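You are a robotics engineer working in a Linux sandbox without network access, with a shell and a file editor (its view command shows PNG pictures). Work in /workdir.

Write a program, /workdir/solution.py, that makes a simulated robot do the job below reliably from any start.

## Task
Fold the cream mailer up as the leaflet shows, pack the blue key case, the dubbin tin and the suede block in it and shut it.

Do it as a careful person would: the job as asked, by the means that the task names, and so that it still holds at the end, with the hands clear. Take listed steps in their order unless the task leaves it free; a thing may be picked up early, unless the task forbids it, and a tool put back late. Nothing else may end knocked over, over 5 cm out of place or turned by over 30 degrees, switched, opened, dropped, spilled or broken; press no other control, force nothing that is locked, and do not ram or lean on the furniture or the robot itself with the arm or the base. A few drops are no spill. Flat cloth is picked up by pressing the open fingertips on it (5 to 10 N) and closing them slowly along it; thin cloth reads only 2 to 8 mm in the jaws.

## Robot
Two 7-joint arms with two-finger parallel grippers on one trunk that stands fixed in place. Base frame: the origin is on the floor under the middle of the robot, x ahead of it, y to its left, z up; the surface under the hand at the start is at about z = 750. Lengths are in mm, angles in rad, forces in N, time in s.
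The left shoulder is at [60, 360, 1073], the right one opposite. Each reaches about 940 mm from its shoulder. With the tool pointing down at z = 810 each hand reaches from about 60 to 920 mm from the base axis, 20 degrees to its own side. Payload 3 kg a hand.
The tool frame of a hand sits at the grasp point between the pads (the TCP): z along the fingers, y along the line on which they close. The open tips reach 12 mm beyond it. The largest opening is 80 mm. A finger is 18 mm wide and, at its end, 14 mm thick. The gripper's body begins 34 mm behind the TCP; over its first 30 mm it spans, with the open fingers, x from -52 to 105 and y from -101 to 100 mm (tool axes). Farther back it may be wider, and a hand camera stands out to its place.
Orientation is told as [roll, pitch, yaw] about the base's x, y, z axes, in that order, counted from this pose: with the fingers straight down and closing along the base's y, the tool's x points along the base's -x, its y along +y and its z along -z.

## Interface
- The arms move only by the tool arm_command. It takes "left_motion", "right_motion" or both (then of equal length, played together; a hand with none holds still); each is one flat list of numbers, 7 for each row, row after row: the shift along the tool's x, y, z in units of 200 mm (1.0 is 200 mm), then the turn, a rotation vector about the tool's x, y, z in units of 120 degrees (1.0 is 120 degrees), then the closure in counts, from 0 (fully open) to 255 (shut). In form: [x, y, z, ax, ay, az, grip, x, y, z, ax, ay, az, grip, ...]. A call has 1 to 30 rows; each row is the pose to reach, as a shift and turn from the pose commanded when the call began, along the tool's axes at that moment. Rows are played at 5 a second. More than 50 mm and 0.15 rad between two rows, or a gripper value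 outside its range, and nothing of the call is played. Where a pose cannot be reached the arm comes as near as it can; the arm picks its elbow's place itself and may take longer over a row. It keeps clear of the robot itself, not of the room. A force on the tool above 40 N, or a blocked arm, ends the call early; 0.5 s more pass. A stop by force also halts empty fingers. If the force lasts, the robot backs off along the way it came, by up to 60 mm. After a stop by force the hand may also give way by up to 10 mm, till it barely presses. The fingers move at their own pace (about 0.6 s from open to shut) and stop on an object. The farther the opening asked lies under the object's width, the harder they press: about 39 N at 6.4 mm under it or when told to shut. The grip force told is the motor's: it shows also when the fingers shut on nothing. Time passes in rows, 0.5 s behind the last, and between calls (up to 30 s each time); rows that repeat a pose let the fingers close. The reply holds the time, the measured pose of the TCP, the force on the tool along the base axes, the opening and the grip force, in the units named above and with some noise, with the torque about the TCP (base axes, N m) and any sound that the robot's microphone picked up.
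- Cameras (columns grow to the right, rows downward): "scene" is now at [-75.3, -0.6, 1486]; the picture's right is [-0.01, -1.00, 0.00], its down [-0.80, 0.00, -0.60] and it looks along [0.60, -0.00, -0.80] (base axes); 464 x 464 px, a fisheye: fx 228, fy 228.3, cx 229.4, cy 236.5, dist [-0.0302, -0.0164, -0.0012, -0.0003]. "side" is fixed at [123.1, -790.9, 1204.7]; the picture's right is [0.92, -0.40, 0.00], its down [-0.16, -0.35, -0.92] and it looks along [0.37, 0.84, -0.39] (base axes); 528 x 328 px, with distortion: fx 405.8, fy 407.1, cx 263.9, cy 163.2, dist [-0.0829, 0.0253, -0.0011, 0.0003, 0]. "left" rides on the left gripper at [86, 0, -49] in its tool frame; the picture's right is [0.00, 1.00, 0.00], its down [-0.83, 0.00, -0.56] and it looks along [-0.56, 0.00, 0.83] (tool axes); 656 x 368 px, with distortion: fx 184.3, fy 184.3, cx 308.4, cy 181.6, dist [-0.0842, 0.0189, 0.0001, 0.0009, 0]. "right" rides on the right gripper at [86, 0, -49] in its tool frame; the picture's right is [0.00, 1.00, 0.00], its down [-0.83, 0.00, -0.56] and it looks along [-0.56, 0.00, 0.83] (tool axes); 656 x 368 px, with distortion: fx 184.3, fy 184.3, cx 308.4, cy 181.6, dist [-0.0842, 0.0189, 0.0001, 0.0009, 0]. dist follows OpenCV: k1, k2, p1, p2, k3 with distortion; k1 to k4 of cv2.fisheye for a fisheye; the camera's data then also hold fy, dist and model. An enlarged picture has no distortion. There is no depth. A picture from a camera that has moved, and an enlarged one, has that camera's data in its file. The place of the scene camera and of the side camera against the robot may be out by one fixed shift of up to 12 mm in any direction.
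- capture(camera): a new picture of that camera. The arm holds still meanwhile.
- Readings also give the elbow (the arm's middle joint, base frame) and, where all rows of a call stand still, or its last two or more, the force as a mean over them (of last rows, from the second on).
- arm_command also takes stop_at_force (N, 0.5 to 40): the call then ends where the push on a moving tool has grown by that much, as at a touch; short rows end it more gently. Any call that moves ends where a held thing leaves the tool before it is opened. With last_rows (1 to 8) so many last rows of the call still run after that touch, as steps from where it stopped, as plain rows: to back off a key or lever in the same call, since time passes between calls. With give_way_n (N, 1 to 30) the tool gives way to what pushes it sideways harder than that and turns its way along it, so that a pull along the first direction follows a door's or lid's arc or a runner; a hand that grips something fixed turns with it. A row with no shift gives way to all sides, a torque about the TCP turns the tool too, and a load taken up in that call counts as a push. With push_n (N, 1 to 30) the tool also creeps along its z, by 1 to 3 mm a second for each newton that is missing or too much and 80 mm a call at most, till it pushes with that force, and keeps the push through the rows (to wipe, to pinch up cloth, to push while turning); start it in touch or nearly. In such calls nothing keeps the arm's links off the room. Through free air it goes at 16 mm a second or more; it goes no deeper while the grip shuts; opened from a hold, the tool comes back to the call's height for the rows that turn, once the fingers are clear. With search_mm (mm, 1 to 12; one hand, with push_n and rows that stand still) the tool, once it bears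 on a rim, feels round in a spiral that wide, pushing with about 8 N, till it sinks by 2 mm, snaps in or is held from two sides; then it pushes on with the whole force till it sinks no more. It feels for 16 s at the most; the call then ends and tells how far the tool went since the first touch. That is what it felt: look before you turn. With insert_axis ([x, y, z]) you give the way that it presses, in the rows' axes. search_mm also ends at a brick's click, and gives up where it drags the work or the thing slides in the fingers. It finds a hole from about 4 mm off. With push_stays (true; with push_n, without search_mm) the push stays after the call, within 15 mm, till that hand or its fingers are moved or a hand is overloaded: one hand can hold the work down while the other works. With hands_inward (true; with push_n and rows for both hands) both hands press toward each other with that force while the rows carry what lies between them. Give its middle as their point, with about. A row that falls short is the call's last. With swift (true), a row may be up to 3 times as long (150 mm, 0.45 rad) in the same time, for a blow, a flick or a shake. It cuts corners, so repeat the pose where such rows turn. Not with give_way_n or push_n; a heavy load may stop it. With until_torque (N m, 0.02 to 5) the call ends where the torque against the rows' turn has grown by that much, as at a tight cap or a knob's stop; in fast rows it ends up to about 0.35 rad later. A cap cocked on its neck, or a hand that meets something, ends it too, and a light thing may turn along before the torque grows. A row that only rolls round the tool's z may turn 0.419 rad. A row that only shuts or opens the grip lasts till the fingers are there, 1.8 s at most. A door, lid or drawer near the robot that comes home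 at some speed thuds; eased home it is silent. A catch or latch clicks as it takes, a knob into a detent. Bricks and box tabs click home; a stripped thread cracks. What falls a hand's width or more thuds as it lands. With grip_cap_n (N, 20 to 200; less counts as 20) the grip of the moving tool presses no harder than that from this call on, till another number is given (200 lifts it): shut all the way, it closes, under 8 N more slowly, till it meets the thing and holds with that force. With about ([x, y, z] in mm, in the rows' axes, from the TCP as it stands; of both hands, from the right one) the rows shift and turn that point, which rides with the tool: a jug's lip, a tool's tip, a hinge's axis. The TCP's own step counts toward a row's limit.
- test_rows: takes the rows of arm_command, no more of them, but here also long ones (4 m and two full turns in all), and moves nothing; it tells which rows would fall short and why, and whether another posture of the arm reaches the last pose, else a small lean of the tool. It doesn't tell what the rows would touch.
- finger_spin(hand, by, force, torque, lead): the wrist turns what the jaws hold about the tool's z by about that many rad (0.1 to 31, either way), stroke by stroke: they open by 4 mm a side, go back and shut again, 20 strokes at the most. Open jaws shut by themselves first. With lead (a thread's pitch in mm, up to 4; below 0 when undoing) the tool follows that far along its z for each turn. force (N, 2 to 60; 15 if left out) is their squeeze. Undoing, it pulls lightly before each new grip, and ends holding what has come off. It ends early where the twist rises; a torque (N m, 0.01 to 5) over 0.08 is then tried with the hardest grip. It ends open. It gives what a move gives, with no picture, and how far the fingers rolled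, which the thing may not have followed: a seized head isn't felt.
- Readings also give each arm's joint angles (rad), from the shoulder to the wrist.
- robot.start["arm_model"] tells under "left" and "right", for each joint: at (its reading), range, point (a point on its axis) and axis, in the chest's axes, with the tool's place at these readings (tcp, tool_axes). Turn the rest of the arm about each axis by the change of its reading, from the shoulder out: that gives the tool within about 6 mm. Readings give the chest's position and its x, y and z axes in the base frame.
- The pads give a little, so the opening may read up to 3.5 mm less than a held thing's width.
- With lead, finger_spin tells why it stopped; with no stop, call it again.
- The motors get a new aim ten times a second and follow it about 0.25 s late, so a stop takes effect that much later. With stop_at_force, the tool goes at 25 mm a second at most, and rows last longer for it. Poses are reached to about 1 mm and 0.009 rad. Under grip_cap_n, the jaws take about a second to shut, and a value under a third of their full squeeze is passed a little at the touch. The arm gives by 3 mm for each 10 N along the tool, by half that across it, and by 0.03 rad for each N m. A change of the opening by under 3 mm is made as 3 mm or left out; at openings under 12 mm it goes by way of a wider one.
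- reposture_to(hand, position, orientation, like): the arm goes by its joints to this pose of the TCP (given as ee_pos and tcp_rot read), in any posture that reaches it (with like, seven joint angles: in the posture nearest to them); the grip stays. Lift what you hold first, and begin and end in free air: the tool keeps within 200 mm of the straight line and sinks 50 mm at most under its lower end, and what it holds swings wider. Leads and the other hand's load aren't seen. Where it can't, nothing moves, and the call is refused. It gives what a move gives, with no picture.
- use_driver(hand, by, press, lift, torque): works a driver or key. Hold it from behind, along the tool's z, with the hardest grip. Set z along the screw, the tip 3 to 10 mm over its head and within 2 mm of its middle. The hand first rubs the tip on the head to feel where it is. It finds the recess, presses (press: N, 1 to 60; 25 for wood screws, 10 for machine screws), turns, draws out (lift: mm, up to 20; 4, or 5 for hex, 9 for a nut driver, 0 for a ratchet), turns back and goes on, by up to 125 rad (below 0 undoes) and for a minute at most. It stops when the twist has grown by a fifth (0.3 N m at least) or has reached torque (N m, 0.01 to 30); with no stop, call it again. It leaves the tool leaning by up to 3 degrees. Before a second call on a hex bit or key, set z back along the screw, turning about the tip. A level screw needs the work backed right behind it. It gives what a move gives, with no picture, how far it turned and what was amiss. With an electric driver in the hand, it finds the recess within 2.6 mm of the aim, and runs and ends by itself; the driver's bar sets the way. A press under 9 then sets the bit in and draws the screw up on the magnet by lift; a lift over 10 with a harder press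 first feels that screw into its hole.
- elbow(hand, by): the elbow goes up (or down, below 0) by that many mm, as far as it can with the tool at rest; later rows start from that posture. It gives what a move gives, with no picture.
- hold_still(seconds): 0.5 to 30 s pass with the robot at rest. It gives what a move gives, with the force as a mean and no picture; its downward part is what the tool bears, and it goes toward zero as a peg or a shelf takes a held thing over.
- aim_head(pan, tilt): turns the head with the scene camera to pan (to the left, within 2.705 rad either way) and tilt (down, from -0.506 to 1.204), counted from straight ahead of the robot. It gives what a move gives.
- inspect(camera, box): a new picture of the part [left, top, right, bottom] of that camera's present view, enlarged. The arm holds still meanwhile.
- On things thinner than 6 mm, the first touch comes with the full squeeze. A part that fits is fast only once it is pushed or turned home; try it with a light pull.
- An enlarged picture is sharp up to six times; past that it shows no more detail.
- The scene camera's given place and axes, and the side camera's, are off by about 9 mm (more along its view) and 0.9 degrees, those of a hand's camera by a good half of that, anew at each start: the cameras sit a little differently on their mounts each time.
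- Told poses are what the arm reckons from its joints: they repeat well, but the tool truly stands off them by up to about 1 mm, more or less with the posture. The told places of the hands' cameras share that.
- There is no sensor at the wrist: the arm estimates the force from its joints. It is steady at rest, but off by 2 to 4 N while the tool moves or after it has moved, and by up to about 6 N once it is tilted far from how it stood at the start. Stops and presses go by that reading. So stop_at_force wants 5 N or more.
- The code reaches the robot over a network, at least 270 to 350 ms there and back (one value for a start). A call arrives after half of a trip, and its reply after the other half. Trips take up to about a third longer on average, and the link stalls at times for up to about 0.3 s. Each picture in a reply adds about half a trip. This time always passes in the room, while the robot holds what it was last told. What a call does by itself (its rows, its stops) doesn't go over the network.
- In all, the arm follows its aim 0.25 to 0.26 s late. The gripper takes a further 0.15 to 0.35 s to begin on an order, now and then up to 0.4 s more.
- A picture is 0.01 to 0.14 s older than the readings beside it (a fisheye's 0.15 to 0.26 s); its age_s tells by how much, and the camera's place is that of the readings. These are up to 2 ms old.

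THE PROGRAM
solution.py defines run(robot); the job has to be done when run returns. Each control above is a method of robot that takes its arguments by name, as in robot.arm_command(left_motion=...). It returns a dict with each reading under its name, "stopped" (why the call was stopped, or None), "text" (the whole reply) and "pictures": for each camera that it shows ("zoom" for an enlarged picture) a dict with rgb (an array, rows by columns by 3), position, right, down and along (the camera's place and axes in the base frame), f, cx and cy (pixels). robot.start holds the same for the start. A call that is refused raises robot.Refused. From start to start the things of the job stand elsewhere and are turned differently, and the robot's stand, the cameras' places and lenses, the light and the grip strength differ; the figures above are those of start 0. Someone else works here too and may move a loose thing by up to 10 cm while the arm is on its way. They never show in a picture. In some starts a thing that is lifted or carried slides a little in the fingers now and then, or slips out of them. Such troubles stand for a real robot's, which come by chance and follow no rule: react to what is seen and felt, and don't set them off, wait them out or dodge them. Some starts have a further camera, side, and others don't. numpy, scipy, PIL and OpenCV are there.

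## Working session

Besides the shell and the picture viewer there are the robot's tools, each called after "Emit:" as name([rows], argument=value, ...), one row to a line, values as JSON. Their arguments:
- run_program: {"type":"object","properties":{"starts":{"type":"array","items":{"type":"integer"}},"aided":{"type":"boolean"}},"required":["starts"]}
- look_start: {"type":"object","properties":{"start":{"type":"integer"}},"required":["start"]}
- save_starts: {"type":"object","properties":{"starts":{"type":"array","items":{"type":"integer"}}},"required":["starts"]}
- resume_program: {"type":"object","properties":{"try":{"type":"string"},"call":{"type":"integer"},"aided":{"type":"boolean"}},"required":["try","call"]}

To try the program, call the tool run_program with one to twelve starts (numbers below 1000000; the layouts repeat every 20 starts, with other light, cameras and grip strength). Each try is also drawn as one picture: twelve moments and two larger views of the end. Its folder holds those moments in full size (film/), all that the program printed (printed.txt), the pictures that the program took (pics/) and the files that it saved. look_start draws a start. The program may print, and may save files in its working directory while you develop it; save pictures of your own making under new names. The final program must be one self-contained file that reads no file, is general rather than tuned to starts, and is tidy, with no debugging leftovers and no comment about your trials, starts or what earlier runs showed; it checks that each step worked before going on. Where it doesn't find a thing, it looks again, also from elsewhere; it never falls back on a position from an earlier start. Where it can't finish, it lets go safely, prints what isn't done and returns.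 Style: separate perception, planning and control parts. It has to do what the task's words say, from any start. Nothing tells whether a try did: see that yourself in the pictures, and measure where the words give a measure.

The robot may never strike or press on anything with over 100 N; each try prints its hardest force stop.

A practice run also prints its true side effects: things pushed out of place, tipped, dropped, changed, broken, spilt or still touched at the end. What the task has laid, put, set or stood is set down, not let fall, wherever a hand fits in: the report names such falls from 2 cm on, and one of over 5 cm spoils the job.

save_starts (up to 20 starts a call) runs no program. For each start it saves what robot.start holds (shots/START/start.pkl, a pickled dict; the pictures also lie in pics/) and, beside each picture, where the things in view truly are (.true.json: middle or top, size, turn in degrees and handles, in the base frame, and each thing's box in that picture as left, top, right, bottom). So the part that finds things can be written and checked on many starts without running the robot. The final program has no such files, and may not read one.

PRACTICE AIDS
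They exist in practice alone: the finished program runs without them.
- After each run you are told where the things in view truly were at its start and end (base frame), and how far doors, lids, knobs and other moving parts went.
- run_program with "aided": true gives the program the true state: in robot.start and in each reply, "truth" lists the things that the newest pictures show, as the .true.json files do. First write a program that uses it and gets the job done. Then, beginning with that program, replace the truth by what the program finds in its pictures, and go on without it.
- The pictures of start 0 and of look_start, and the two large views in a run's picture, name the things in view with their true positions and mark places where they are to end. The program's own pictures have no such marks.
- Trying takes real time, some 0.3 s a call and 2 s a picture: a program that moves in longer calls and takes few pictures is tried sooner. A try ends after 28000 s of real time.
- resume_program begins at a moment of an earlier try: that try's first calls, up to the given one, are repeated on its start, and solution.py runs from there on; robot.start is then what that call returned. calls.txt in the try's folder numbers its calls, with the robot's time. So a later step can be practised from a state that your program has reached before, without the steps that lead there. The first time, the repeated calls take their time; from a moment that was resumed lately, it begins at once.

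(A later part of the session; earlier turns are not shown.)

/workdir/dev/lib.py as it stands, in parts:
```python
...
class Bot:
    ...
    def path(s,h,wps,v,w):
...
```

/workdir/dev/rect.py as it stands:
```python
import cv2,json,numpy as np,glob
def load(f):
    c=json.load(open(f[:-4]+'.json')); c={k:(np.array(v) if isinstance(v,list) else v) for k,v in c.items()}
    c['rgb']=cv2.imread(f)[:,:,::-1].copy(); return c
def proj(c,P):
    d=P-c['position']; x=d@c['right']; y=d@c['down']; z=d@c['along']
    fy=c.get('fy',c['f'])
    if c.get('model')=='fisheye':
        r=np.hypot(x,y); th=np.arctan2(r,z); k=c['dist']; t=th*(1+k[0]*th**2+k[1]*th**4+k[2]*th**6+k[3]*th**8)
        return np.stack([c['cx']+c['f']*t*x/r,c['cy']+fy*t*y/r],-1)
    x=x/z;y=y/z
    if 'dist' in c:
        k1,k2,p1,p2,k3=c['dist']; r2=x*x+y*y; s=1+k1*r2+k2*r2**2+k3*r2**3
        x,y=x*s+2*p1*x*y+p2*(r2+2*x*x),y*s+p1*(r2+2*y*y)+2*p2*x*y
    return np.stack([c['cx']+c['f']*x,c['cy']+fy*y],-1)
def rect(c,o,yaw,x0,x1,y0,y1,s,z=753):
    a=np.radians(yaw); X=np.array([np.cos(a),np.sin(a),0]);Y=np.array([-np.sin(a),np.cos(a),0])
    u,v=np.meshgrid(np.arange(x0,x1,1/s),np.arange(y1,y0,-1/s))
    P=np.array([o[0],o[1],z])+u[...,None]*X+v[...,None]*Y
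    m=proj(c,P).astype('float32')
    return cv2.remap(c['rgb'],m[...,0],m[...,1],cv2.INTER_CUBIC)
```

View /workdir/pics/a.png

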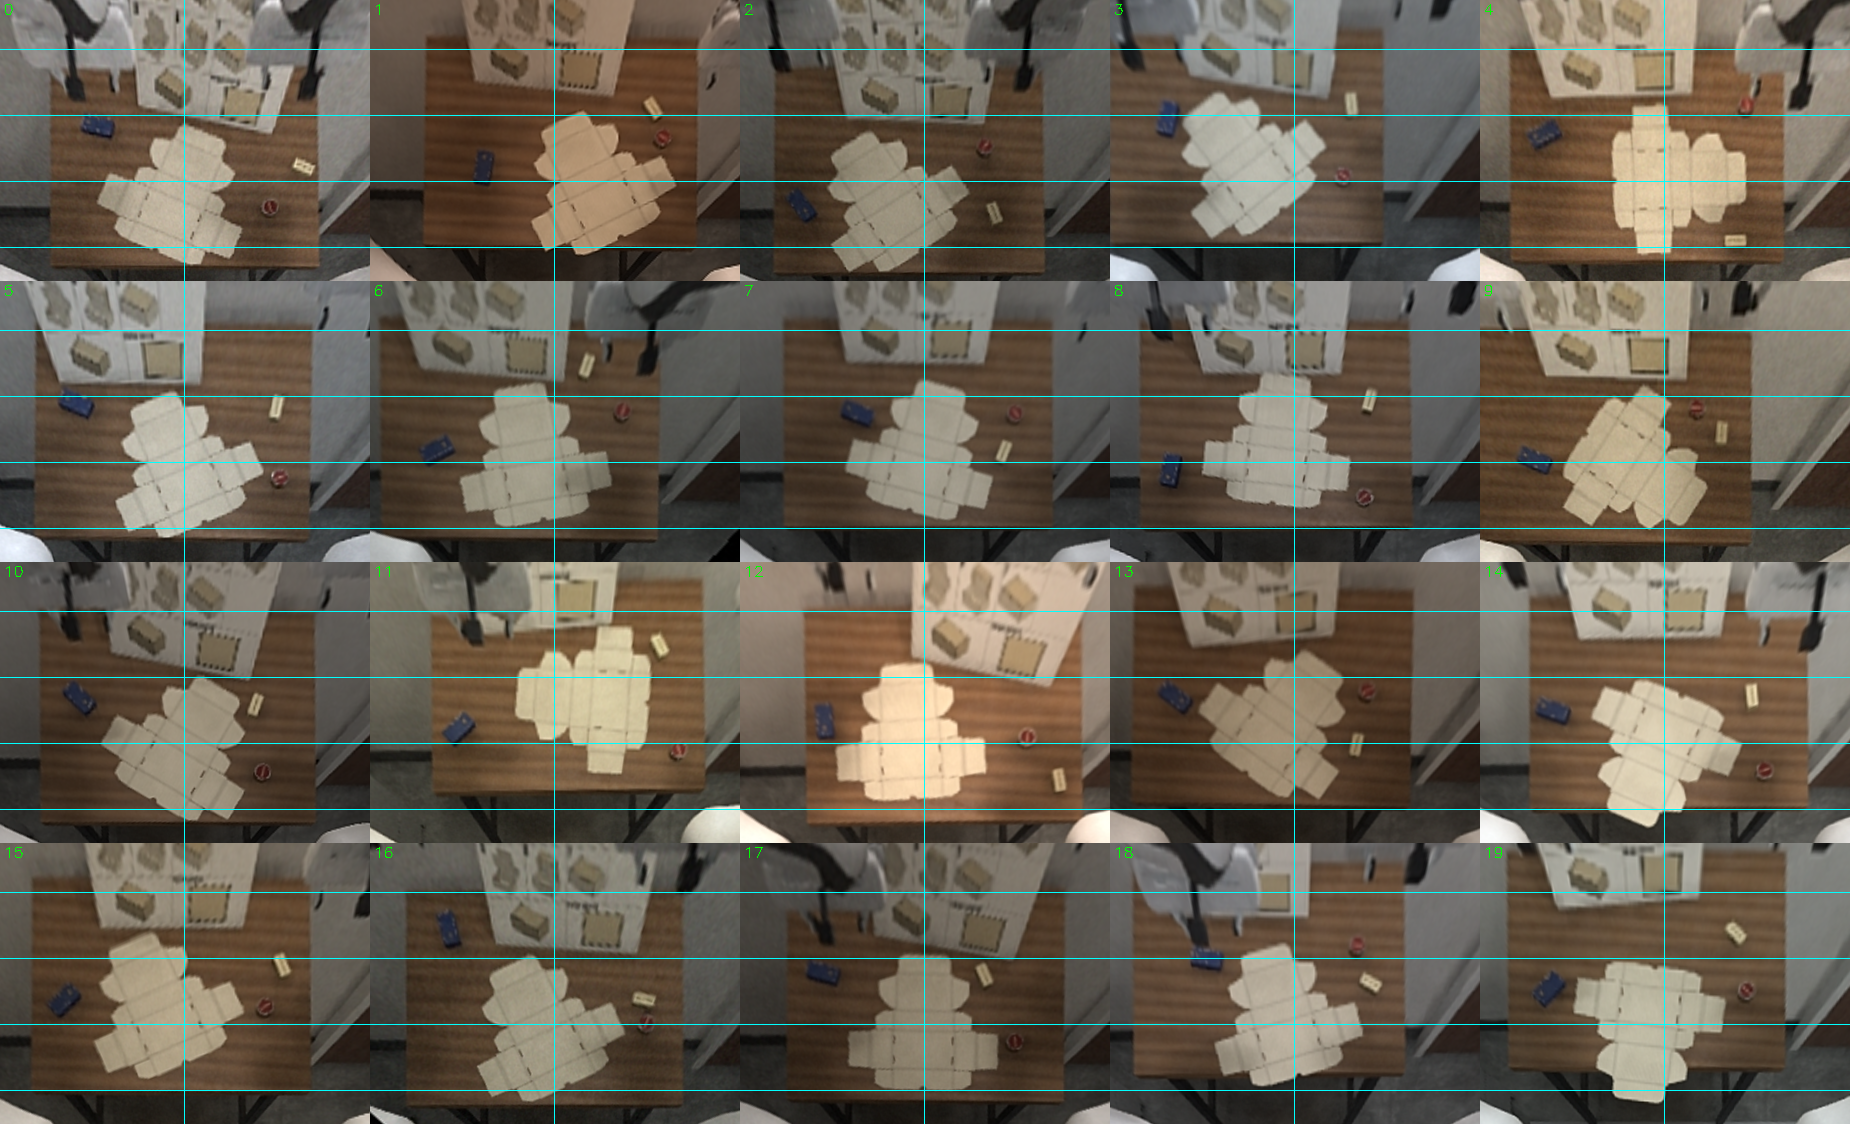

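```bash
cd /workdir; for r in 023 026 028 033 039; do echo "== $r"; sed -n '/^def run/,$p' runs/$r*/solution.py; head -1 runs/$r*/calls.txt | cut -c1-200; done; ls runs/043*/pics | head -8; cat runs/043*/pics/216_zoom.json
```

```text
== 023
def run(robot):
    b=Bot(robot); park(b,'right','dubbin tin',(600,-330))
    b.snap('scene',r=330); b.frame_flat(); b.snap('scene',at=(0,-20,0),r=100); b.frame()
    b.move(right=[b.P((150,-50,200),ori(-90)),b.P((60,-80,160),ori(-45))],left=[b.P((-250,0,200),ori(-135))])
    for t in (24,32):
        pry(b,'right',(-35,-56.5),-90,60.3,0,ang(b,'front wall'),t); b.frame()
    hook(b,'right',-35,ang(b,'front wall'))
    b.snap('side',at=(0,-20,30),r=150); b.frame()
    carry(b,'right',(350,30),-90); b.frame()
    press(b,'left',(-210,0),-180,-20,depth=5)
    overF(b,'right',-35); b.frame()
    b.snap('side',at=(0,0,30),r=200)
1 4.8 s arm_command
== 026
def run(robot):
    b=Bot(robot); b.snap('scene',r=330); b.frame()
    b.move(right=[up(b,'right',-6)]*2); b.show('seat'); 
    c=b.cmd['right']; turnF(b,'right',(100,110,120,122)); b.move(right=[c]); turnF(b,'right',(80,64)); b.move(right=[40,up(b,'right',40)]); b.frame()
    press(b,'left',(-210,0),-180,-20,depth=6)
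    overF(b,'right',-35,ang(b,'front wall')); b.frame()
    b.snap('scene',at=(0,110,0),r=100)
    b.move(right=[b.P((-20,230,110),ori(0))])
    for t in (24,32): pry(b,'right',(-20,227),90,54,0,ang(b,'tuck flap'),t); b.frame()
    back(b,'right',ang(b,'tuck flap')); b.frame()
    b.move(left=[up(b,'left',10),up(b,'left',120)],right=[b.P((150,-100,200),ori(0))])
    b.snap('scene',at=(0,0,0),r=100); b.frame()
    pinchF(b,'right',35,ang(b,'front wall')); b.move(right=[0,0]); b.frame()
    carry(b,'right',(470,0),-90); letgo(b,'right',56); b.frame()
    b.snap('scene',at=(70,0,30),r=100); b.frame()
    press(b,'left',(-210,0),-180,-20,depth=6)
    b.move(right=[b.P((200,-30,160),ori(0))])
    backear(b,'right',1,ang(b,'back wall')); b.frame()
    frontear(b,'right',1,ang(b,'front wall')); b.frame()
    b.move(right=[b.P((250,-30,200),ori(-90))])
    b.snap('side',at=(0,0,30),r=200)
1 4.8 s arm_command
== 028
def run(robot):
    b=Bot(robot); b.snap('scene',r=330);b.o[:2]=470,0;b.M=rz(-90); b.snap('scene',at=(70,0,30),r=100); b.frame(); p,R=b.cmd['left']; b.cmd['left']=(p-[0,0,6],R)
    frontear(b,'right',1,72); b.frame()
    b.move(right=[b.P((180,-30,120),ori(-90)),b.P((200,-30,120),ori(-45))],left=[up(b,'left',10),up(b,'left',120)])
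    b.snap('scene',at=(-70,0,30),r=100); b.frame()
    press(b,'right',(210,0),0,-20,depth=6)
    backear(b,'left',-1,78); b.frame()
    frontear(b,'left',-1,70); b.frame()
    b.move(left=[b.P((-180,-30,120),ori(-90)),b.P((-180,-50,140),ori(-135))],right=[up(b,'right',10),up(b,'right',120)])
    b.snap('scene',at=(0,-20,30),r=150); b.frame()
    holdF(b,'left',1,ang(b,'front wall'))
    b.snap('scene',at=(110,0,30),r=100); b.frame()
    b.move(right=[b.P((240,-10,140),ori(-90))])
    roll(b,'right','left',1)
    b.snap('side',at=(60,0,30),r=150); b.snap('right',at=(90,0,50),r=90)
1 4.8 s arm_command
== 033
def run(robot):
    b=Bot(robot); b.o[:2]=474,0;b.M=rz(-90); b.snap('scene',at=(70,30,30),r=100); b.frame(); b.g['left']=0
    b.move(right=[b.P((240,-10,140),ori(-90))])
    raiseO(b,'right','left',1)
    b.move(left=[50,50,50]); b.move(left=[b.P((-110,-56,130),mo(-1,0,-30))]); b.snap('scene',at=(-30,0,30),r=150); b.frame()
    b.move(left=[b.P((-170,-30,150),ori(-135)),b.P((-170,-30,150),ori(-90)),b.P((-170,0,120),ori(0,86))])
    vpress(b,'left',1); b.snap('side',at=(-60,0,30),r=150); b.snap('scene',at=(70,30,30),r=100); b.frame()
    rollI(b,'right',1)
    b.snap('side',at=(60,0,30),r=150); b.snap('right',at=(90,0,50),r=90)
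1 4.8 s arm_command
== 039
def run(robot):
    b=Bot(robot); b.o[:2]=474,0;b.M=rz(-90); b.snap('scene',at=(0,0,30),r=150); b.frame(); b.g['right']=0
    vpress(b,'left',1); b.snap('scene',at=(70,30,30),r=100); b.frame()
    rollI(b,'right',1)
    b.move(left=[up(b,'left',15),b.P((-170,0,120),ori(0,86)),b.P((-170,-30,150),ori(-90)),b.P((-240,-10,140),ori(-90))],right=[b.P((150,-50,140),ori(-45))])
    b.snap('scene',at=(0,-20,30),r=150); b.frame()
    holdF(b,'right',-1,ang(b,'front wall')); b.snap('scene',at=(-90,0,30),r=100); b.frame()
    raiseO(b,'left','right',-1,False); rollI(b,'left',-1,False)
    b.move(right=[50,50,50]); b.move(right=[b.P((110,-56,130),mo(1,0,-30)),b.P((200,-30,150),ori(-90))],left=[b.P((-200,-30,150),ori(-90))])
    b.snap('scene',at=(0,0,30),r=400); b.snap('scene',at=(0,0,30),r=150); b.frame()
1 4.8 s arm_command
215_scene.json
215_scene.png
216_zoom.json
216_zoom.png
218_zoom.json
218_zoom.png
222_side.json
222_side.png
{"position": [-58.0, 34.8, 1526.1], "right": [0.3123, -0.95, 0.0], "down": [-0.4835, -0.1589, -0.8608], "along": [0.8178, 0.2688, -0.5089], "f": 996.9, "cx": -43.0, "cy": -281.3, "age_s": 0.195}
```

```bash
cd /workdir; cut -c1-150 runs/023*/printed.txt | head -50; cut -c1-150 runs/026*/printed.txt | head -60
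```

```text
9 : (403 3 2) y-91 t0  | L[499.1 184.3 241.6](0 0 -1) R[600.3 -330.2 119.7](-0 0 -0)
frame [402.9   3.  750. ] -90.58
9 : (-0 0 2) y-91 t0  | L[-182.3 94.4 241.6](-0 0 -1) R[331.2 200.8 119.7](-0 -1 -0)
frame [402.6   2.9 750. ] -91.0
21 down: (-0 3 1) y-91 t0  | R[-35.6 -76.0 1.9](5 -4 22)
23 shut 78.3 76.1 6.5: (-0 3 1) y-91 t0  | R[-35.7 -75.9 1.9](5 -4 23)
26 tilt 24 w 70.5 9.5: (-0 3 1) y-91 t0 F=31 | R[-36.2 -71.9 19.3](4 -3 26)
28 off: (-0 4 1) y-91 t0 F=11 | R[-34.7 -85.8 44.9](-1 1 1)
frame [406.6   2.8 750. ] -90.97
34 down: (-0 1 1) y-91 t0 F=10 | R[-35.6 -74.9 1.8](6 -4 24)
40 shut 77.2 78.0 14.1: (-0 1 1) y-91 t0 F=10 | R[-35.7 -74.7 1.8](6 -4 25)
42 tilt 32 w 67.2 4.4: (-0 1 1) y-91 t0 F=56 | R[-36.0 -65.0 25.2](2 2 26)
45 off: (-0 1 2) y-91 t0 F=25 | R[-34.7 -84.6 45.1](1 1 -1)
frame [407.8   3.  750. ] -91.1
48 hooked: (-0 0 2) y-91 t0 F=25 | R[-34.8 -79.8 5.0](-0 0 1)
50 hook 45 w 23.0 f 4.6: (0 -3 3) y-91 t2 B=1 F=41 | R[-34.8 -79.5 15.6](1 1 0)
52 hook 75 w 11.9 f 11.8: (-0 3 8) y-91 t5 B=4 F=56 | R[-34.8 -65.8 28.1](1 3 -0)
54 pinch w 2.7 f 23.3: (-0 0 7) y-91 t5 B=4 F=83 | R[-34.4 -56.4 29.9](0 2 1)
54 : (-0 0 7) y-91 t5 B=4 F=83 | L[-249.3 -5.6 199.6](0 0 -1) R[-34.4 -56.4 29.9](0 2 1)
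frame [408.2   2.6 750. ] -91.18
56 carried: (0 0 7) y-90 t5 B=4 F=83 | R[-34.5 -56.9 30.3](-2 2 -1)
frame [350.  30. 750.] -90.0
61 press: (-1 0 11) y-90 t0 F=89 lI=5 lO=-9 lT=3 | L[-202.3 -0.2 5.9](0 -2 18)
64 F130: (-1 19 12) y-85 t4 F=115 lI=1 lO=0 lT=1 lf=-1 | R[-33.5 -9.5 40.4](1 -4 -1)
66 F138: (-1 19 1) y-85 t0 F=120 lf=-1 | R[-34.5 -3.7 36.8](1 -3 2)
67 F144: (-1 19 1) y-85 t0 F=128 lf=-1 | R[-34.7 0.8 34.2](-1 -0 2)
68 F149: (-1 19 1) y-85 t0 F=134 lf=-1 | R[-34.9 3.3 30.2](-1 -1 4)
71 rel: (0 19 2) y-85 t0 F=72 lf=-1 | R[-34.1 -70.6 109.4](-1 1 0)
frame [368.6  30.4 750. ] -85.23
71 : (0 -1 2) y-85 t0 F=72 lf=-1 | L[-202.9 -0.3 5.9](-0 3 16) R[-41.0 -86.1 109.4](-1 1 0)
56 : (350 30 7) y-90 t5 B=4 F=83 L=0 | L[406.7 252.2 199.6](1 -0 -1) R[293.0 64.6 30.2](2 2 -1)
frame [350.   29.9 750. ] -90.0
59 seat: (-0 0 4) y-90 t3 B=2 F=85 | L[-222.3 56.8 199.6](1 1 -1) R[-35.0 -57.1 23.9](0 2 1)
62 turnF 122: (-0 3 4) y-90 t2 B=2 F=118 | R[-34.9 -44.6 20.5](1 2 0)
65 turnF 64: (-0 -3 4) y-90 t2 B=1 F=62 | R[-35.1 -66.7 21.0](-2 1 1)
frame [350.7  30.  750. ] -90.06
72 press: (-0 2 2) y-90 t0 F=60 | L[-202.9 0.7 6.0](0 -3 21)
76 F130: (-0 2 1) y-90 t0 F=128 | R[-35.5 -9.2 43.0](2 -1 2)
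78 F138: (-0 2 1) y-90 t0 F=135 lf=0 | R[-35.5 -4.1 38.2](-1 -2 4)
80 F144: (-0 2 1) y-90 t0 F=139 lf=-4 | R[-35.7 -1.6 35.5](2 -3 7)
81 F150: (-0 2 1) y-90 t0 F=143 lf=-12 | R[-35.6 0.9 33.0](4 -4 12)
83 rel: (-0 2 2) y-90 t0 F=79 | R[-35.1 -61.9 109.0](-1 2 0)
frame [353.2  29.7 750. ] -90.09
83 : (-0 -0 2) y-90 t0 F=79 | L[-203.2 -1.7 6.0](0 -3 22) R[-35.3 -64.4 109.0](-1 2 0)
93 down: (-0 -0 2) y-90 t0 T=0 | R[-19.6 245.0 2.2](5 1 23)
99 shut 72.0 72.9 14.0: (-0 -0 2) y-90 t0 T=0 | R[-19.7 245.0 2.1](6 -1 24)
102 tilt 24 w 61.8 0.0: (-0 1 2) y-90 t0 T=5 | R[-20.7 238.9 18.5](3 -3 23)
104 off: (-0 -0 2) y-90 t0 T=5 | R[-20.3 252.5 43.1](1 2 0)
frame [353.5  29.6 750. ] -90.0
110 down: (-0 -0 2) y-90 t0 T=6 | R[-20.0 244.5 2.2](5 4 23)
116 shut 71.7 72.6 13.6: (-0 -0 2) y-90 t0 T=6 | R[-20.2 244.5 2.2](6 1 24)
119 tilt 32 w 62.6 7.5: (-0 -0 2) y-90 t0 T=50 | R[-20.7 236.6 24.8](4 0 24)
121 off: (-0 -0 2) y-90 t0 T=21 | R[-20.4 252.0 43.4](-1 2 -1)
frame [352.8  29.6 750. ] -90.0
124 under: (-0 0 2) y-90 t0 F=79 T=21 | R[-39.7 246.4 2.3](0 4 2)
128 B75: (-0 -1 2) y-90 t0 B=76 F=79 L=11 T=26 | R[-40.0 46.6 187.9](0 4 -0)
130 B118: (-0 -1 1) y-90 t0 B=119 F=79 L=9 T=25 | R[-40.7 -81.7 170.7](3 3 3)
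132 closed: (-0 -1 1) y-90 t0 B=121 F=79 L=7 T=24 | R[-40.5 -65.3 155.8](1 3 0)
135 B130: (-0 0 2) y-90 t0 B=130 F=79 L=1 T=22 | R[19.4 33.5 37.9](1 3 1)
137 B138: (-0 -1 1) y-90 t0 B=136 F=79 L=1 lb=-1 rb=-1 | R[19.7 29.9 35.2](2 5 3)
138 B144: (-0 -1 1) y-90 t0 B=139 F=79 L=1 lb=-6 rb=-6 | R[19.7 27.5 32.4](0 4 8)
140 B150: (-0 -1 1) y-90 t0 B=143 F=79 L=1 lb=-13 rb=-13 | R[19.8 25.2 29.4](2 5 11)
142 B155: (-0 -1 1) y-90 t0 B=146 F=79 L=1 lb=-20 rb=-20 | R[19.7 23.2 27.1](2 7 15)
146 rel: (-0 -1 2) y-91 t0 F=79 L=0 T=22 lb=-6 rb=-6 | R[149.9 161.4 198.2](-1 1 -0)
frame [351.6  29.6 750. ] -91.0
148 : (-0 0 1) y-91 t0 L=0 T=22 lb=-6 | L[-203.2 -3.4 119.7](-1 -0 -1) R[149.7 -99.4 199.0](-1 3 1)
frame [352.   29.7 750. ] -91.0
151 pinchF w 26.2: (-0 -0 1) y-91 t0 B=82 F=79 L=0 lb=-6 rb=-6 | R[34.6 -56.4 31.0](1 -0 1)
frame [352.2  28.8 750. ] -91.1
155 carried: (1 0 1) y-90 t0 B=78 F=90 rb=-6 | R[34.0 -56.6 31.2](1 1 4)
frame [469.7  -0.2 750. ] -89.94
158 : (-0 0 1) y-90 t0 B=78 F=79 T=22 rb=-6 | L[-233.1 -117.7 119.7](-1 -0 -1) R[33.7 -56.0 130.0](-0 3 -1)
frame [469.7  -0.2 750. ] -89.94
162 press: (-0 0 2) y-90 t0 F=79 T=22 lb=-6 | L[-202.4 0.5 6.1](1 -4 18)
167 be0: (-0 0 2) y-90 t0 lb=-6 rb=-6 | R[146.1 39.4 19.6](-1 2 0)
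170 be85: (-0 -1 4) y-90 t1 F=69 lO=1 lb=-6 rb=85 rf=-1 | R[79.6 -11.4 37.6](-1 2 0)
173 be130: (-0 -1 2) y-90 t0 B=70 F=69 lb=-6 rb=129 rf=-1 | R[32.3 12.4 41.1](1 0 -0)
174 be155: (-0 0 1) y-90 t0 B=67 F=69 lb=-6 rb=150 | R[16.5 35.7 36.9](-1 -0 0)
178 be off: (-0 0 2) y-90 t0 B=67 F=69 lb=-6 rb=77 rf=-1 | R[61.3 -16.0 92.4](-1 2 -0)
frame [469.8   0.  750. ] -90.0
180 fe0: (0 0 2) y-90 t0 F=69 lO=0 lb=-6 rb=77 rf=-1 | R[124.4 -87.8 28.4](-4 2 3)
183 fe90: (0 3 1) y-89 t0 F=120 lb=-6 rb=77 rf=1 | R[74.8 -36.8 44.7](-1 -2 2)
184 fe130: (0 3 1) y-89 t0 B=67 F=124 lb=-6 rb=77 rf=0 | R[51.3 -35.3 41.8](-0 -0 1)
186 fe160: (0 3 1) y-89 t0 B=67 F=111 lb=-6 rb=77 rf=0 | R[42.2 -49.1 36.5](1 0 0)
188 fe off: (0 4 2) y-89 t0 F=80 lb=-6 rb=77 rf=0 | R[88.0 -40.2 93.0](-2 2 0)
frame [473.6   0.2 750. ] -89.02
190 : (0 0 2) y-89 t0 B=67 F=79 lb=-6 rf=0 | L[-202.1 1.0 6.0](0 -2 18) R[249.2 -29.3 198.2](0 1 1)
```

```bash
cd /workdir; cut -c1-150 runs/028*/printed.txt | head -36; echo; cut -c1-170 runs/033*/printed.txt | head -12;  echo; cut -c1-170 runs/039*/printed.txt | head -48
```

```text
178 : (470 0 2) y-90 t0 B=67 F=69 lb=-6 rb=77 rf=-1 | L[470.2 202.0 6.1](-4 -1 18) R[453.7 -61.6 92.3](2 1 -0)
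178 : (0 0 2) y-90 t0 B=67 F=69 lb=-6 rb=77 rf=-1 | L[-202.0 0.2 6.1](1 -4 18) R[61.6 -16.3 92.3](-1 2 -0)
frame [469.8   0.  750. ] -90.0
184 fe0: (0 0 2) y-90 t0 F=69 lb=-6 rb=77 rf=-1 | R[130.1 -84.9 17.1](-2 -1 1)
186 fe45: (0 2 3) y-89 t1 F=81 lO=1 lb=-6 rb=77 rf=37 | R[130.7 -42.6 21.5](1 2 0)
187 fe90: (0 2 4) y-89 t2 F=82 lO=1 lb=-6 rb=77 rf=90 | R[102.6 -25.4 28.0](2 1 -0)
189 fe135: (0 2 2) y-89 t0 F=78 lb=-6 rb=77 rf=140 | R[75.1 -25.6 28.3](0 1 -0)
190 fe160: (0 2 2) y-89 t0 B=67 F=74 lb=-6 rb=77 rf=163 | R[65.8 -39.9 25.6](0 3 0)
192 fe off: (0 2 2) y-89 t0 F=73 lb=-6 rb=77 rf=85 | R[115.7 -31.1 77.3](-1 2 -2)
frame [471.9  -0.1 750. ] -89.2
196 : (-0 0 1) y-90 t0 lb=-6 rb=77 rf=85 | L[-202.3 0.8 119.7](-1 0 -1) R[199.6 -30.5 120.2](0 3 1)
frame [471.7   0.  750. ] -90.0
201 press: (0 0 2) y-90 t0 lb=-6 rb=77 rf=85 | R[201.7 -0.5 5.8](-2 -3 22)
204 be0: (0 0 2) y-89 t0 lb=-4 rb=77 rf=85 | L[-146.8 40.1 21.3](-1 1 -1)
208 be85: (0 0 4) y-89 t1 B=81 F=70 rO=1 lb=84 lf=-1 | L[-79.9 -10.5 38.7](-3 1 -2)
210 be130: (0 0 2) y-89 t0 B=72 F=70 lb=129 rb=77 lf=-1 | L[-32.3 12.4 41.6](-1 0 0)
212 be155: (0 0 1) y-89 t0 B=67 F=70 lb=151 rb=77 rf=85 | L[-16.7 36.3 38.3](-1 -2 -0)
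215 be off: (0 0 2) y-89 t0 B=67 F=70 lb=78 rb=77 lf=-1 rf=85 | L[-62.2 -16.4 92.7](-1 1 -0)
frame [471.8  -0.4 750. ] -89.25
218 fe0: (-0 0 2) y-89 t0 F=70 lb=78 rb=77 lf=-1 rf=85 | L[-129.6 -84.5 17.0](-1 -1 -1)
220 fe45: (-0 2 3) y-90 t1 F=82 rO=1 lb=78 rb=77 lf=37 rf=85 | L[-130.6 -41.9 21.4](-1 -1 -2)
221 fe90: (-0 2 5) y-90 t2 F=83 rO=1 lb=78 rb=77 lf=90 rf=85 | L[-102.6 -23.8 28.8](-2 -2 -1)
223 fe135: (-0 2 2) y-90 t0 F=78 lb=78 rb=77 lf=139 rf=85 | L[-75.6 -25.5 28.2](-1 1 -0)
224 fe160: (-0 2 2) y-90 t0 B=67 F=74 lb=78 rb=77 lf=164 rf=85 | L[-65.5 -39.2 24.8](-1 1 -1)
226 fe off: (-0 2 2) y-90 t0 F=73 lb=78 rb=77 lf=84 rf=85 | L[-115.0 -30.5 77.2](-2 0 -2)
frame [474.1  -0.3 750. ] -90.02
229 : (1 -0 1) y-90 t0 lb=78 rb=77 lf=84 rf=85 | L[-180.1 -49.8 139.4](-1 0 0) R[201.8 -2.8 119.3](-1 1 -0)
frame [474.   -0.7 750. ] -90.0
233 holdF w 3.0: (-2 1 2) y-90 t0 B=69 F=90 lb=77 rb=77 lf=84 | L[-59.8 -55.7 37.1](-0 1 2)
233 : (-2 1 2) y-90 t0 B=69 F=90 lb=77 rb=77 lf=84 | L[-59.8 -55.7 37.1](-0 1 2) R[201.4 -2.8 119.3](-1 1 -1)
frame [474.7   1.  750. ] -90.06
240 tipped: (-2 -1 20) y-90 t12 B=69 F=90 lO=11 lb=77 lf=84 rf=85 | L[-66.5 -56.8 43.4](-0 1 1) R[238.5 -10.3 45.9](-2 2 -2)
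241 under: (-3 -1 20) y-90 t11 B=69 F=90 lO=11 lb=77 lf=84 rf=85 | L[-66.7 -56.7 43.5](-2 1 0) R[215.3 -10.6 44.2](-3 2 -1)
242 level: (-0 0 2) y-90 t0 B=69 F=90 rI=8 lO=0 rO=20 rT=9 lb=77 rb=77 lf=84 rf=85 | L[-58.7 -56.4 37.4](-3 -1 4) R[205.0 -10.6 44.2](0 0 -1)
245 O up: (-0 0 2) y-90 t0 F=89 rI=5 lO=0 rO=90 rT=6 lb=77 rb=90 lf=84 rf=89 | L[-58.6 -56.4 37.3](-1 0 2) R[94.2 -10.0 106.1](0 2 -1)
247 top: (-0 0 1) y-90 t0 F=89 rI=22 lO=0 rO=90 rT=61 lb=77 rb=100 lf=84 rf=90 | L[-58.5 -56.4 37.3](1 0 3) R[80.8 -10.2 63.7](1 -0 4)

234 : (-1 1 2) y-90 t0 B=69 F=90 lb=77 rb=77 lf=84 | L[-58.9 -55.8 37.2](0 1 1) R[202.3 -2.8 119.3](-1 1 -1)
frame [474.8   0.8 750. ] -90.0
241 tipped: (-2 0 21) y-90 t12 B=69 F=89 lO=11 lb=77 lf=84 rf=85 | L[-67.3 -56.6 43.9](-0 1 1) R[239.2 -10.0 46.3](-1 1 -1)
246 O up: (-0 0 2) y-90 t0 B=70 F=89 rI=6 lO=0 rO=90 rT=6 lb=77 rb=90 lf=84 rf=89 | L[-58.6 -56.3 37.3](-3 2 -1) R[94.4 -10.7 106.3](1 2 -1)
248 O back: (-0 0 2) y-90 t0 B=70 F=89 rI=1 lO=0 rO=41 rT=1 lb=77 rb=77 lf=84 rf=85 | L[-58.4 -56.4 37.3](0 1 1) R[196.7 -9.9 56.0](-2 2 -0)
251 : (-0 0 1) y-90 t0 F=80 rI=1 lO=0 rO=41 rT=1 lb=77 rb=77 lf=84 rf=85 | L[-110.4 -56.5 129.8](-1 -0 -2) R[197.0 -10.2 56.1](-2 2 1)
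frame [474.9   1.  750. ] -90.0
260 v0: (0 0 1) y-90 t0 F=80 rI=1 lO=0 rO=41 rT=1 lb=77 rb=77 lf=84 rf=85 | L[-88.2 -0.3 75.2](-1 -0 -1) R[197.4 -10.1 55.9](-1 2 -2)
263 v1: (0 2 1) y-90 t0 B=82 F=92 rI=1 rO=38 rT=1 lb=77 lf=83 rf=87 | L[-87.5 -0.7 63.5](-1 -2 8) R[197.3 -10.2 56.0](-1 2 -2)
264 v51: (0 2 1) y-90 t0 B=82 F=92 rI=1 rO=38 rT=1 lb=77 lf=83 rf=87 | L[-87.3 -0.3 62.9](-2 -2 11) R[197.4 -10.2 56.0](-1 2 -2)
266 v50: (0 2 1) y-90 t0 B=82 F=92 rI=1 rO=38 rT=1 lb=77 lf=83 rf=87 | L[-87.3 -0.2 62.6](-2 -2 12) R[197.4 -10.2 56.0](-1 2 -2)
266 : (0 2 1) y-90 t0 B=82 F=92 rI=1 rO=38 rT=1 lb=77 lf=83 rf=87 | L[-87.3 -0.2 62.6](-2 -2 12) R[197.4 -10.2 56.0](-1 2 -2)

258 : (-1 1 1) y-90 t0 rI=1 lO=0 rO=41 rT=1 lb=77 rb=77 lf=84 rf=85 | L[-171.8 0.5 119.8](-1 1 -1) R[196.2 -9.2 55.8](-2 2 -2)
frame [475.   1. 750.] -90.0
264 v1: (0 0 1) y-90 t0 B=87 rI=1 rO=37 rT=1 lb=77 lf=83 rf=85 | L[-87.2 -0.2 67.9](-3 -2 8) R[197.3 -10.4 55.9](-4 2 -2)
264 : (0 0 1) y-90 t0 B=87 rI=1 rO=37 rT=1 lb=77 lf=83 rf=85 | L[-87.2 -0.2 67.9](-3 -2 8) R[197.3 -10.4 55.9](-4 2 -2)
frame [474.6   1.  750. ] -89.84
269 top w 52.1 f 0.0 [90.4, 71.5, 11.5] tab 26.3 71.6 [81.1 -9.8 63.4] [1. 0. 1.]
272 jam w 28.1 f 0.7 [90.3, 99.3, 58.7] tab 63.8 5.2 [83.7 -9.5 27.6] [-2. -0.  1.]
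275 swept w 9.2 f 19.4 [89.7, 78.6, 101.7] tab 86.9 3.5 [90.  -9.5 28.5] [-1.  0.  4.]
277 down w 15.4 f 0.1 [89.6, 79.5, 99.7] tab 85.7 3.4 [90.3 -9.9 19.4] [-0.  2.  0.]
279 pinch w 9.2 f 20.6 [89.7, 80.1, 100.2] tab 86.8 3.3 [ 90.3 -10.1  19.6] [-1.  2.  1.]
281 z10 w 9.2 f 20.0 [90.2, 80.2, 100.1] tab 86.8 3.2 [90.  -9.7 18.9] [ 4. -6. 26.]
282 z8 w 9.2 f 19.7 [90.3, 81.1, 99.2] tab 86.8 3.1 [90.  -9.4 18.7] [ 5. -7. 31.]
284 down w 15.4 f 0.1 [89.6, 81.7, 97.6] tab 85.7 3.1 [ 90.  -10.   20.1] [-1.  2. -0.]
286 pinch w 9.2 f 19.7 [89.8, 82.3, 98.1] tab 86.9 3.0 [ 90.4 -10.2  20.2] [-1.  3.  0.]
289 z10 w 9.2 f 19.7 [90.3, 82.4, 98.0] tab 86.9 3.0 [90.5 -9.8 18.6] [ 2. -4. 25.]
290 z8 w 9.2 f 19.9 [90.3, 84.2, 96.2] tab 86.8 2.8 [90.4 -9.5 18.3] [ 3. -6. 30.]
294 off w 50.2 f 0.0 [89.6, 84.6, 94.7] tab 85.7 2.8 [ 99.7 -20.  110.2] [1. 2. 0.]
299 : (-0 0 1) y-90 t0 T=22 rI=94 rO=89 rT=84 rb=89 rf=89 | L[-239.7 -9.8 139.5](-1 -1 0) R[150.1 -49.8 140.3](-0 1 -0)
frame [475.    0.6 750. ] -90.0
304 holdF w 3.0: (3 1 2) y-90 t0 B=88 F=89 rI=93 rO=89 rT=85 rb=89 rf=89 | R[60.2 -56.1 37.1](-3 2 0)
304 : (3 1 2) y-90 t0 B=88 F=89 rI=93 rO=89 rT=85 rb=89 rf=89 | L[-240.4 -10.6 139.7](-0 -0 0) R[60.2 -56.1 37.1](-3 2 0)
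frame [475.6  -2.  750. ] -90.12
307 tipped: (3 -1 20) y-90 t12 B=88 F=90 rI=93 rO=89 rT=85 rb=89 rf=89 | L[-238.9 -10.0 46.1](-1 -1 0) R[66.4 -56.7 43.3](-1 1 -1)
312 O up: (0 -1 2) y-90 t0 F=89 lI=6 rI=93 lO=90 rO=89 lT=6 rT=85 rb=89 lf=89 rf=89 | L[-94.8 -9.7 105.8](-1 1 -0) R[57.6 -56.7 37.2](-1 1 1)
315 top w 52.1 f 0.2 [90.3, 72.6, 11.9] tab 26.2 70.0 [-81.3 -10.4  62.9] [-0. -0.  2.]
320 jam w 27.8 f 1.5 [90.3, 99.0, 58.2] tab 63.1 5.6 [-83.6 -10.9  26.9] [ 0. -1. -0.]
322 swept w 12.4 f 16.0 [90.1, 70.2, 104.0] tab 80.7 4.7 [-88.8 -10.4  29. ] [ 2. -2.  4.]
324 down w 16.2 f 3.5 [89.2, 75.3, 95.7] tab 77.2 4.8 [-88.  -10.   22.5] [ 1. -1.  5.]
327 pinch w 9.2 f 15.9 [90.0, 71.2, 108.9] tab 86.9 4.3 [-90.   -9.9  21.7] [-2.  1.  4.]
329 z10 w 9.2 f 16.2 [90.3, 81.4, 99.0] tab 86.9 3.1 [-89.5  -9.6  18.8] [-6. -4. 23.]
330 z8 w 9.5 f 16.1 [90.3, 82.1, 98.3] tab 86.9 3.0 [-89.5  -9.5  18.6] [-8. -6. 28.]
332 z6 w 9.5 f 16.5 [90.2, 88.8, 91.6] tab 86.8 2.2 [-89.6  -9.1  17.7] [-8. -8. 31.]
335 off w 49.4 f 0.0 [89.5, 88.0, 91.3] tab 85.7 2.4 [-99.9 -20.8 110.3] [ 0. -1. -1.]
341 : (0 -1 1) y-90 t0 lI=91 rI=93 lO=89 rO=89 lT=88 rT=85 lb=89 lf=89 rf=89 | L[-199.7 -29.7 150.0](-0 -2 -2) R[200.2 -29.8 150.2](-1 2 2)
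341 : (0 -1 1) y-90 t0 lI=91 rI=93 lO=89 rO=89 lT=88 rT=85 lb=89 lf=89 rf=89 | L[-199.7 -29.7 150.0](-0 -2 -2) R[200.2 -29.8 150.2](-1 2 2)
frame [475.3  -1.7 750. ] -90.0
```

```bash
cd /workdir; df -h . | tail -1; free -g | head -2; python3 - <<'E'
import sys; sys.path.insert(0,'dev')
from rect import *
A=[];
for s in range(20):
    c=load(f'shots/{s}/pics/000_scene.png')
    im=rect(c,(0,0),-90,-600,600,150,1050,0.25,750).astype(float)+4
    a=cv2.GaussianBlur(np.log(im[...,0]/im[...,1]),None,.7); b=cv2.GaussianBlur(np.log(im[...,1]/im[...,2]),None,.7); l=np.log(im.mean(2))
    th={t['name']:t for fn in glob.glob(f'shots/{s}/pics/*.true.json') for t in json.load(open(fn))['things']}
    m=th['cream mailer']['centre']; f=lambda x,y:(int((1050-x)/4),int((600-y)/4))
    i,j=f(*m[:2]); reg=a[90:180,80:220]; k=reg>np.percentile(reg,65)
    print(s,'cream a %.2f b %.2f l %.2f'%tuple(np.median(v[i-8:i+8,j-8:j+8]) for v in (a,b,l)),'wood a %.2f b %.2f l %.2f'%tuple(np.median(v[90:180,80:220][k]) for v in (a,b,l)), 'L' ,th.get('leaflet',{}).get('centre'),th.get('leaflet',{}).get('yaw'),th.get('leaflet',{}).get('size'))
    A.append(np.clip((a-np.median(a[i-8:i+8,j-8:j+8])+.2)*300,0,255).astype('uint8'))
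cv2.imwrite('pics/a.png',np.vstack([np.hstack(A[i:i+5]) for i in range(0,20,5)]))
E
```

```text
/dev/vda        252G  1.7G   80G   2% /
               total        used        free      shared  buff/cache   available
Mem:               3           0           3           0           0           3
0 cream a 0.06 b 0.12 l 5.21 wood a 0.27 b 0.28 l 4.36 L None None None
1 cream a 0.19 b 0.24 l 5.02 wood a 0.40 b 0.42 l 4.11 L [848.0, 40.0, 895.0] -96.0 [420.0, 136.0, 290.0]
2 cream a 0.06 b 0.14 l 4.99 wood a 0.27 b 0.32 l 4.08 L None None None
3 cream a 0.00 b 0.06 l 5.23 wood a 0.18 b 0.18 l 4.42 L None None None
4 cream a 0.10 b 0.20 l 5.31 wood a 0.32 b 0.37 l 4.51 L [814.0, 124.0, 895.0] -88.0 [420.0, 136.0, 290.0]
5 cream a 0.02 b 0.07 l 5.26 wood a 0.22 b 0.23 l 4.44 L [779.0, 173.0, 895.0] -90.0 [420.0, 136.0, 290.0]
6 cream a 0.03 b 0.12 l 5.05 wood a 0.23 b 0.28 l 4.20 L [795.0, 175.0, 895.0] -94.0 [420.0, 136.0, 290.0]
7 cream a 0.04 b 0.10 l 5.07 wood a 0.23 b 0.25 l 4.20 L [874.0, 3.0, 895.0] -90.0 [420.0, 136.0, 290.0]
8 cream a 0.03 b 0.08 l 5.13 wood a 0.22 b 0.22 l 4.31 L None None None
9 cream a 0.09 b 0.19 l 5.18 wood a 0.29 b 0.38 l 4.24 L None None None
10 cream a 0.07 b 0.14 l 5.01 wood a 0.27 b 0.30 l 4.14 L [787.0, -26.0, 895.0] -101.0 [420.0, 136.0, 290.0]
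11 cream a 0.06 b 0.21 l 5.29 wood a 0.27 b 0.38 l 4.46 L None None None
12 cream a 0.12 b 0.20 l 5.41 wood a 0.35 b 0.36 l 4.64 L [761.0, -182.0, 895.0] -103.0 [420.0, 136.0, 290.0]
13 cream a 0.12 b 0.20 l 4.95 wood a 0.33 b 0.36 l 4.07 L [851.0, 134.0, 895.0] -85.0 [420.0, 136.0, 290.0]
14 cream a 0.06 b 0.14 l 5.33 wood a 0.27 b 0.31 l 4.50 L None None None
15 cream a 0.09 b 0.18 l 5.11 wood a 0.28 b 0.34 l 4.28 L [857.0, 43.0, 895.0] -90.0 [420.0, 136.0, 290.0]
16 cream a 0.05 b 0.15 l 5.03 wood a 0.25 b 0.31 l 4.19 L [784.0, -25.0, 895.0] -94.0 [420.0, 136.0, 290.0]
17 cream a 0.08 b 0.16 l 4.89 wood a 0.28 b 0.32 l 4.02 L [775.0, -69.0, 895.0] -100.0 [420.0, 136.0, 290.0]
18 cream a 0.05 b 0.10 l 5.19 wood a 0.25 b 0.25 l 4.34 L None None None
19 cream a 0.02 b 0.12 l 5.22 wood a 0.21 b 0.27 l 4.35 L [903.0, 104.0, 895.0] -86.0 [420.0, 136.0, 290.0]
```

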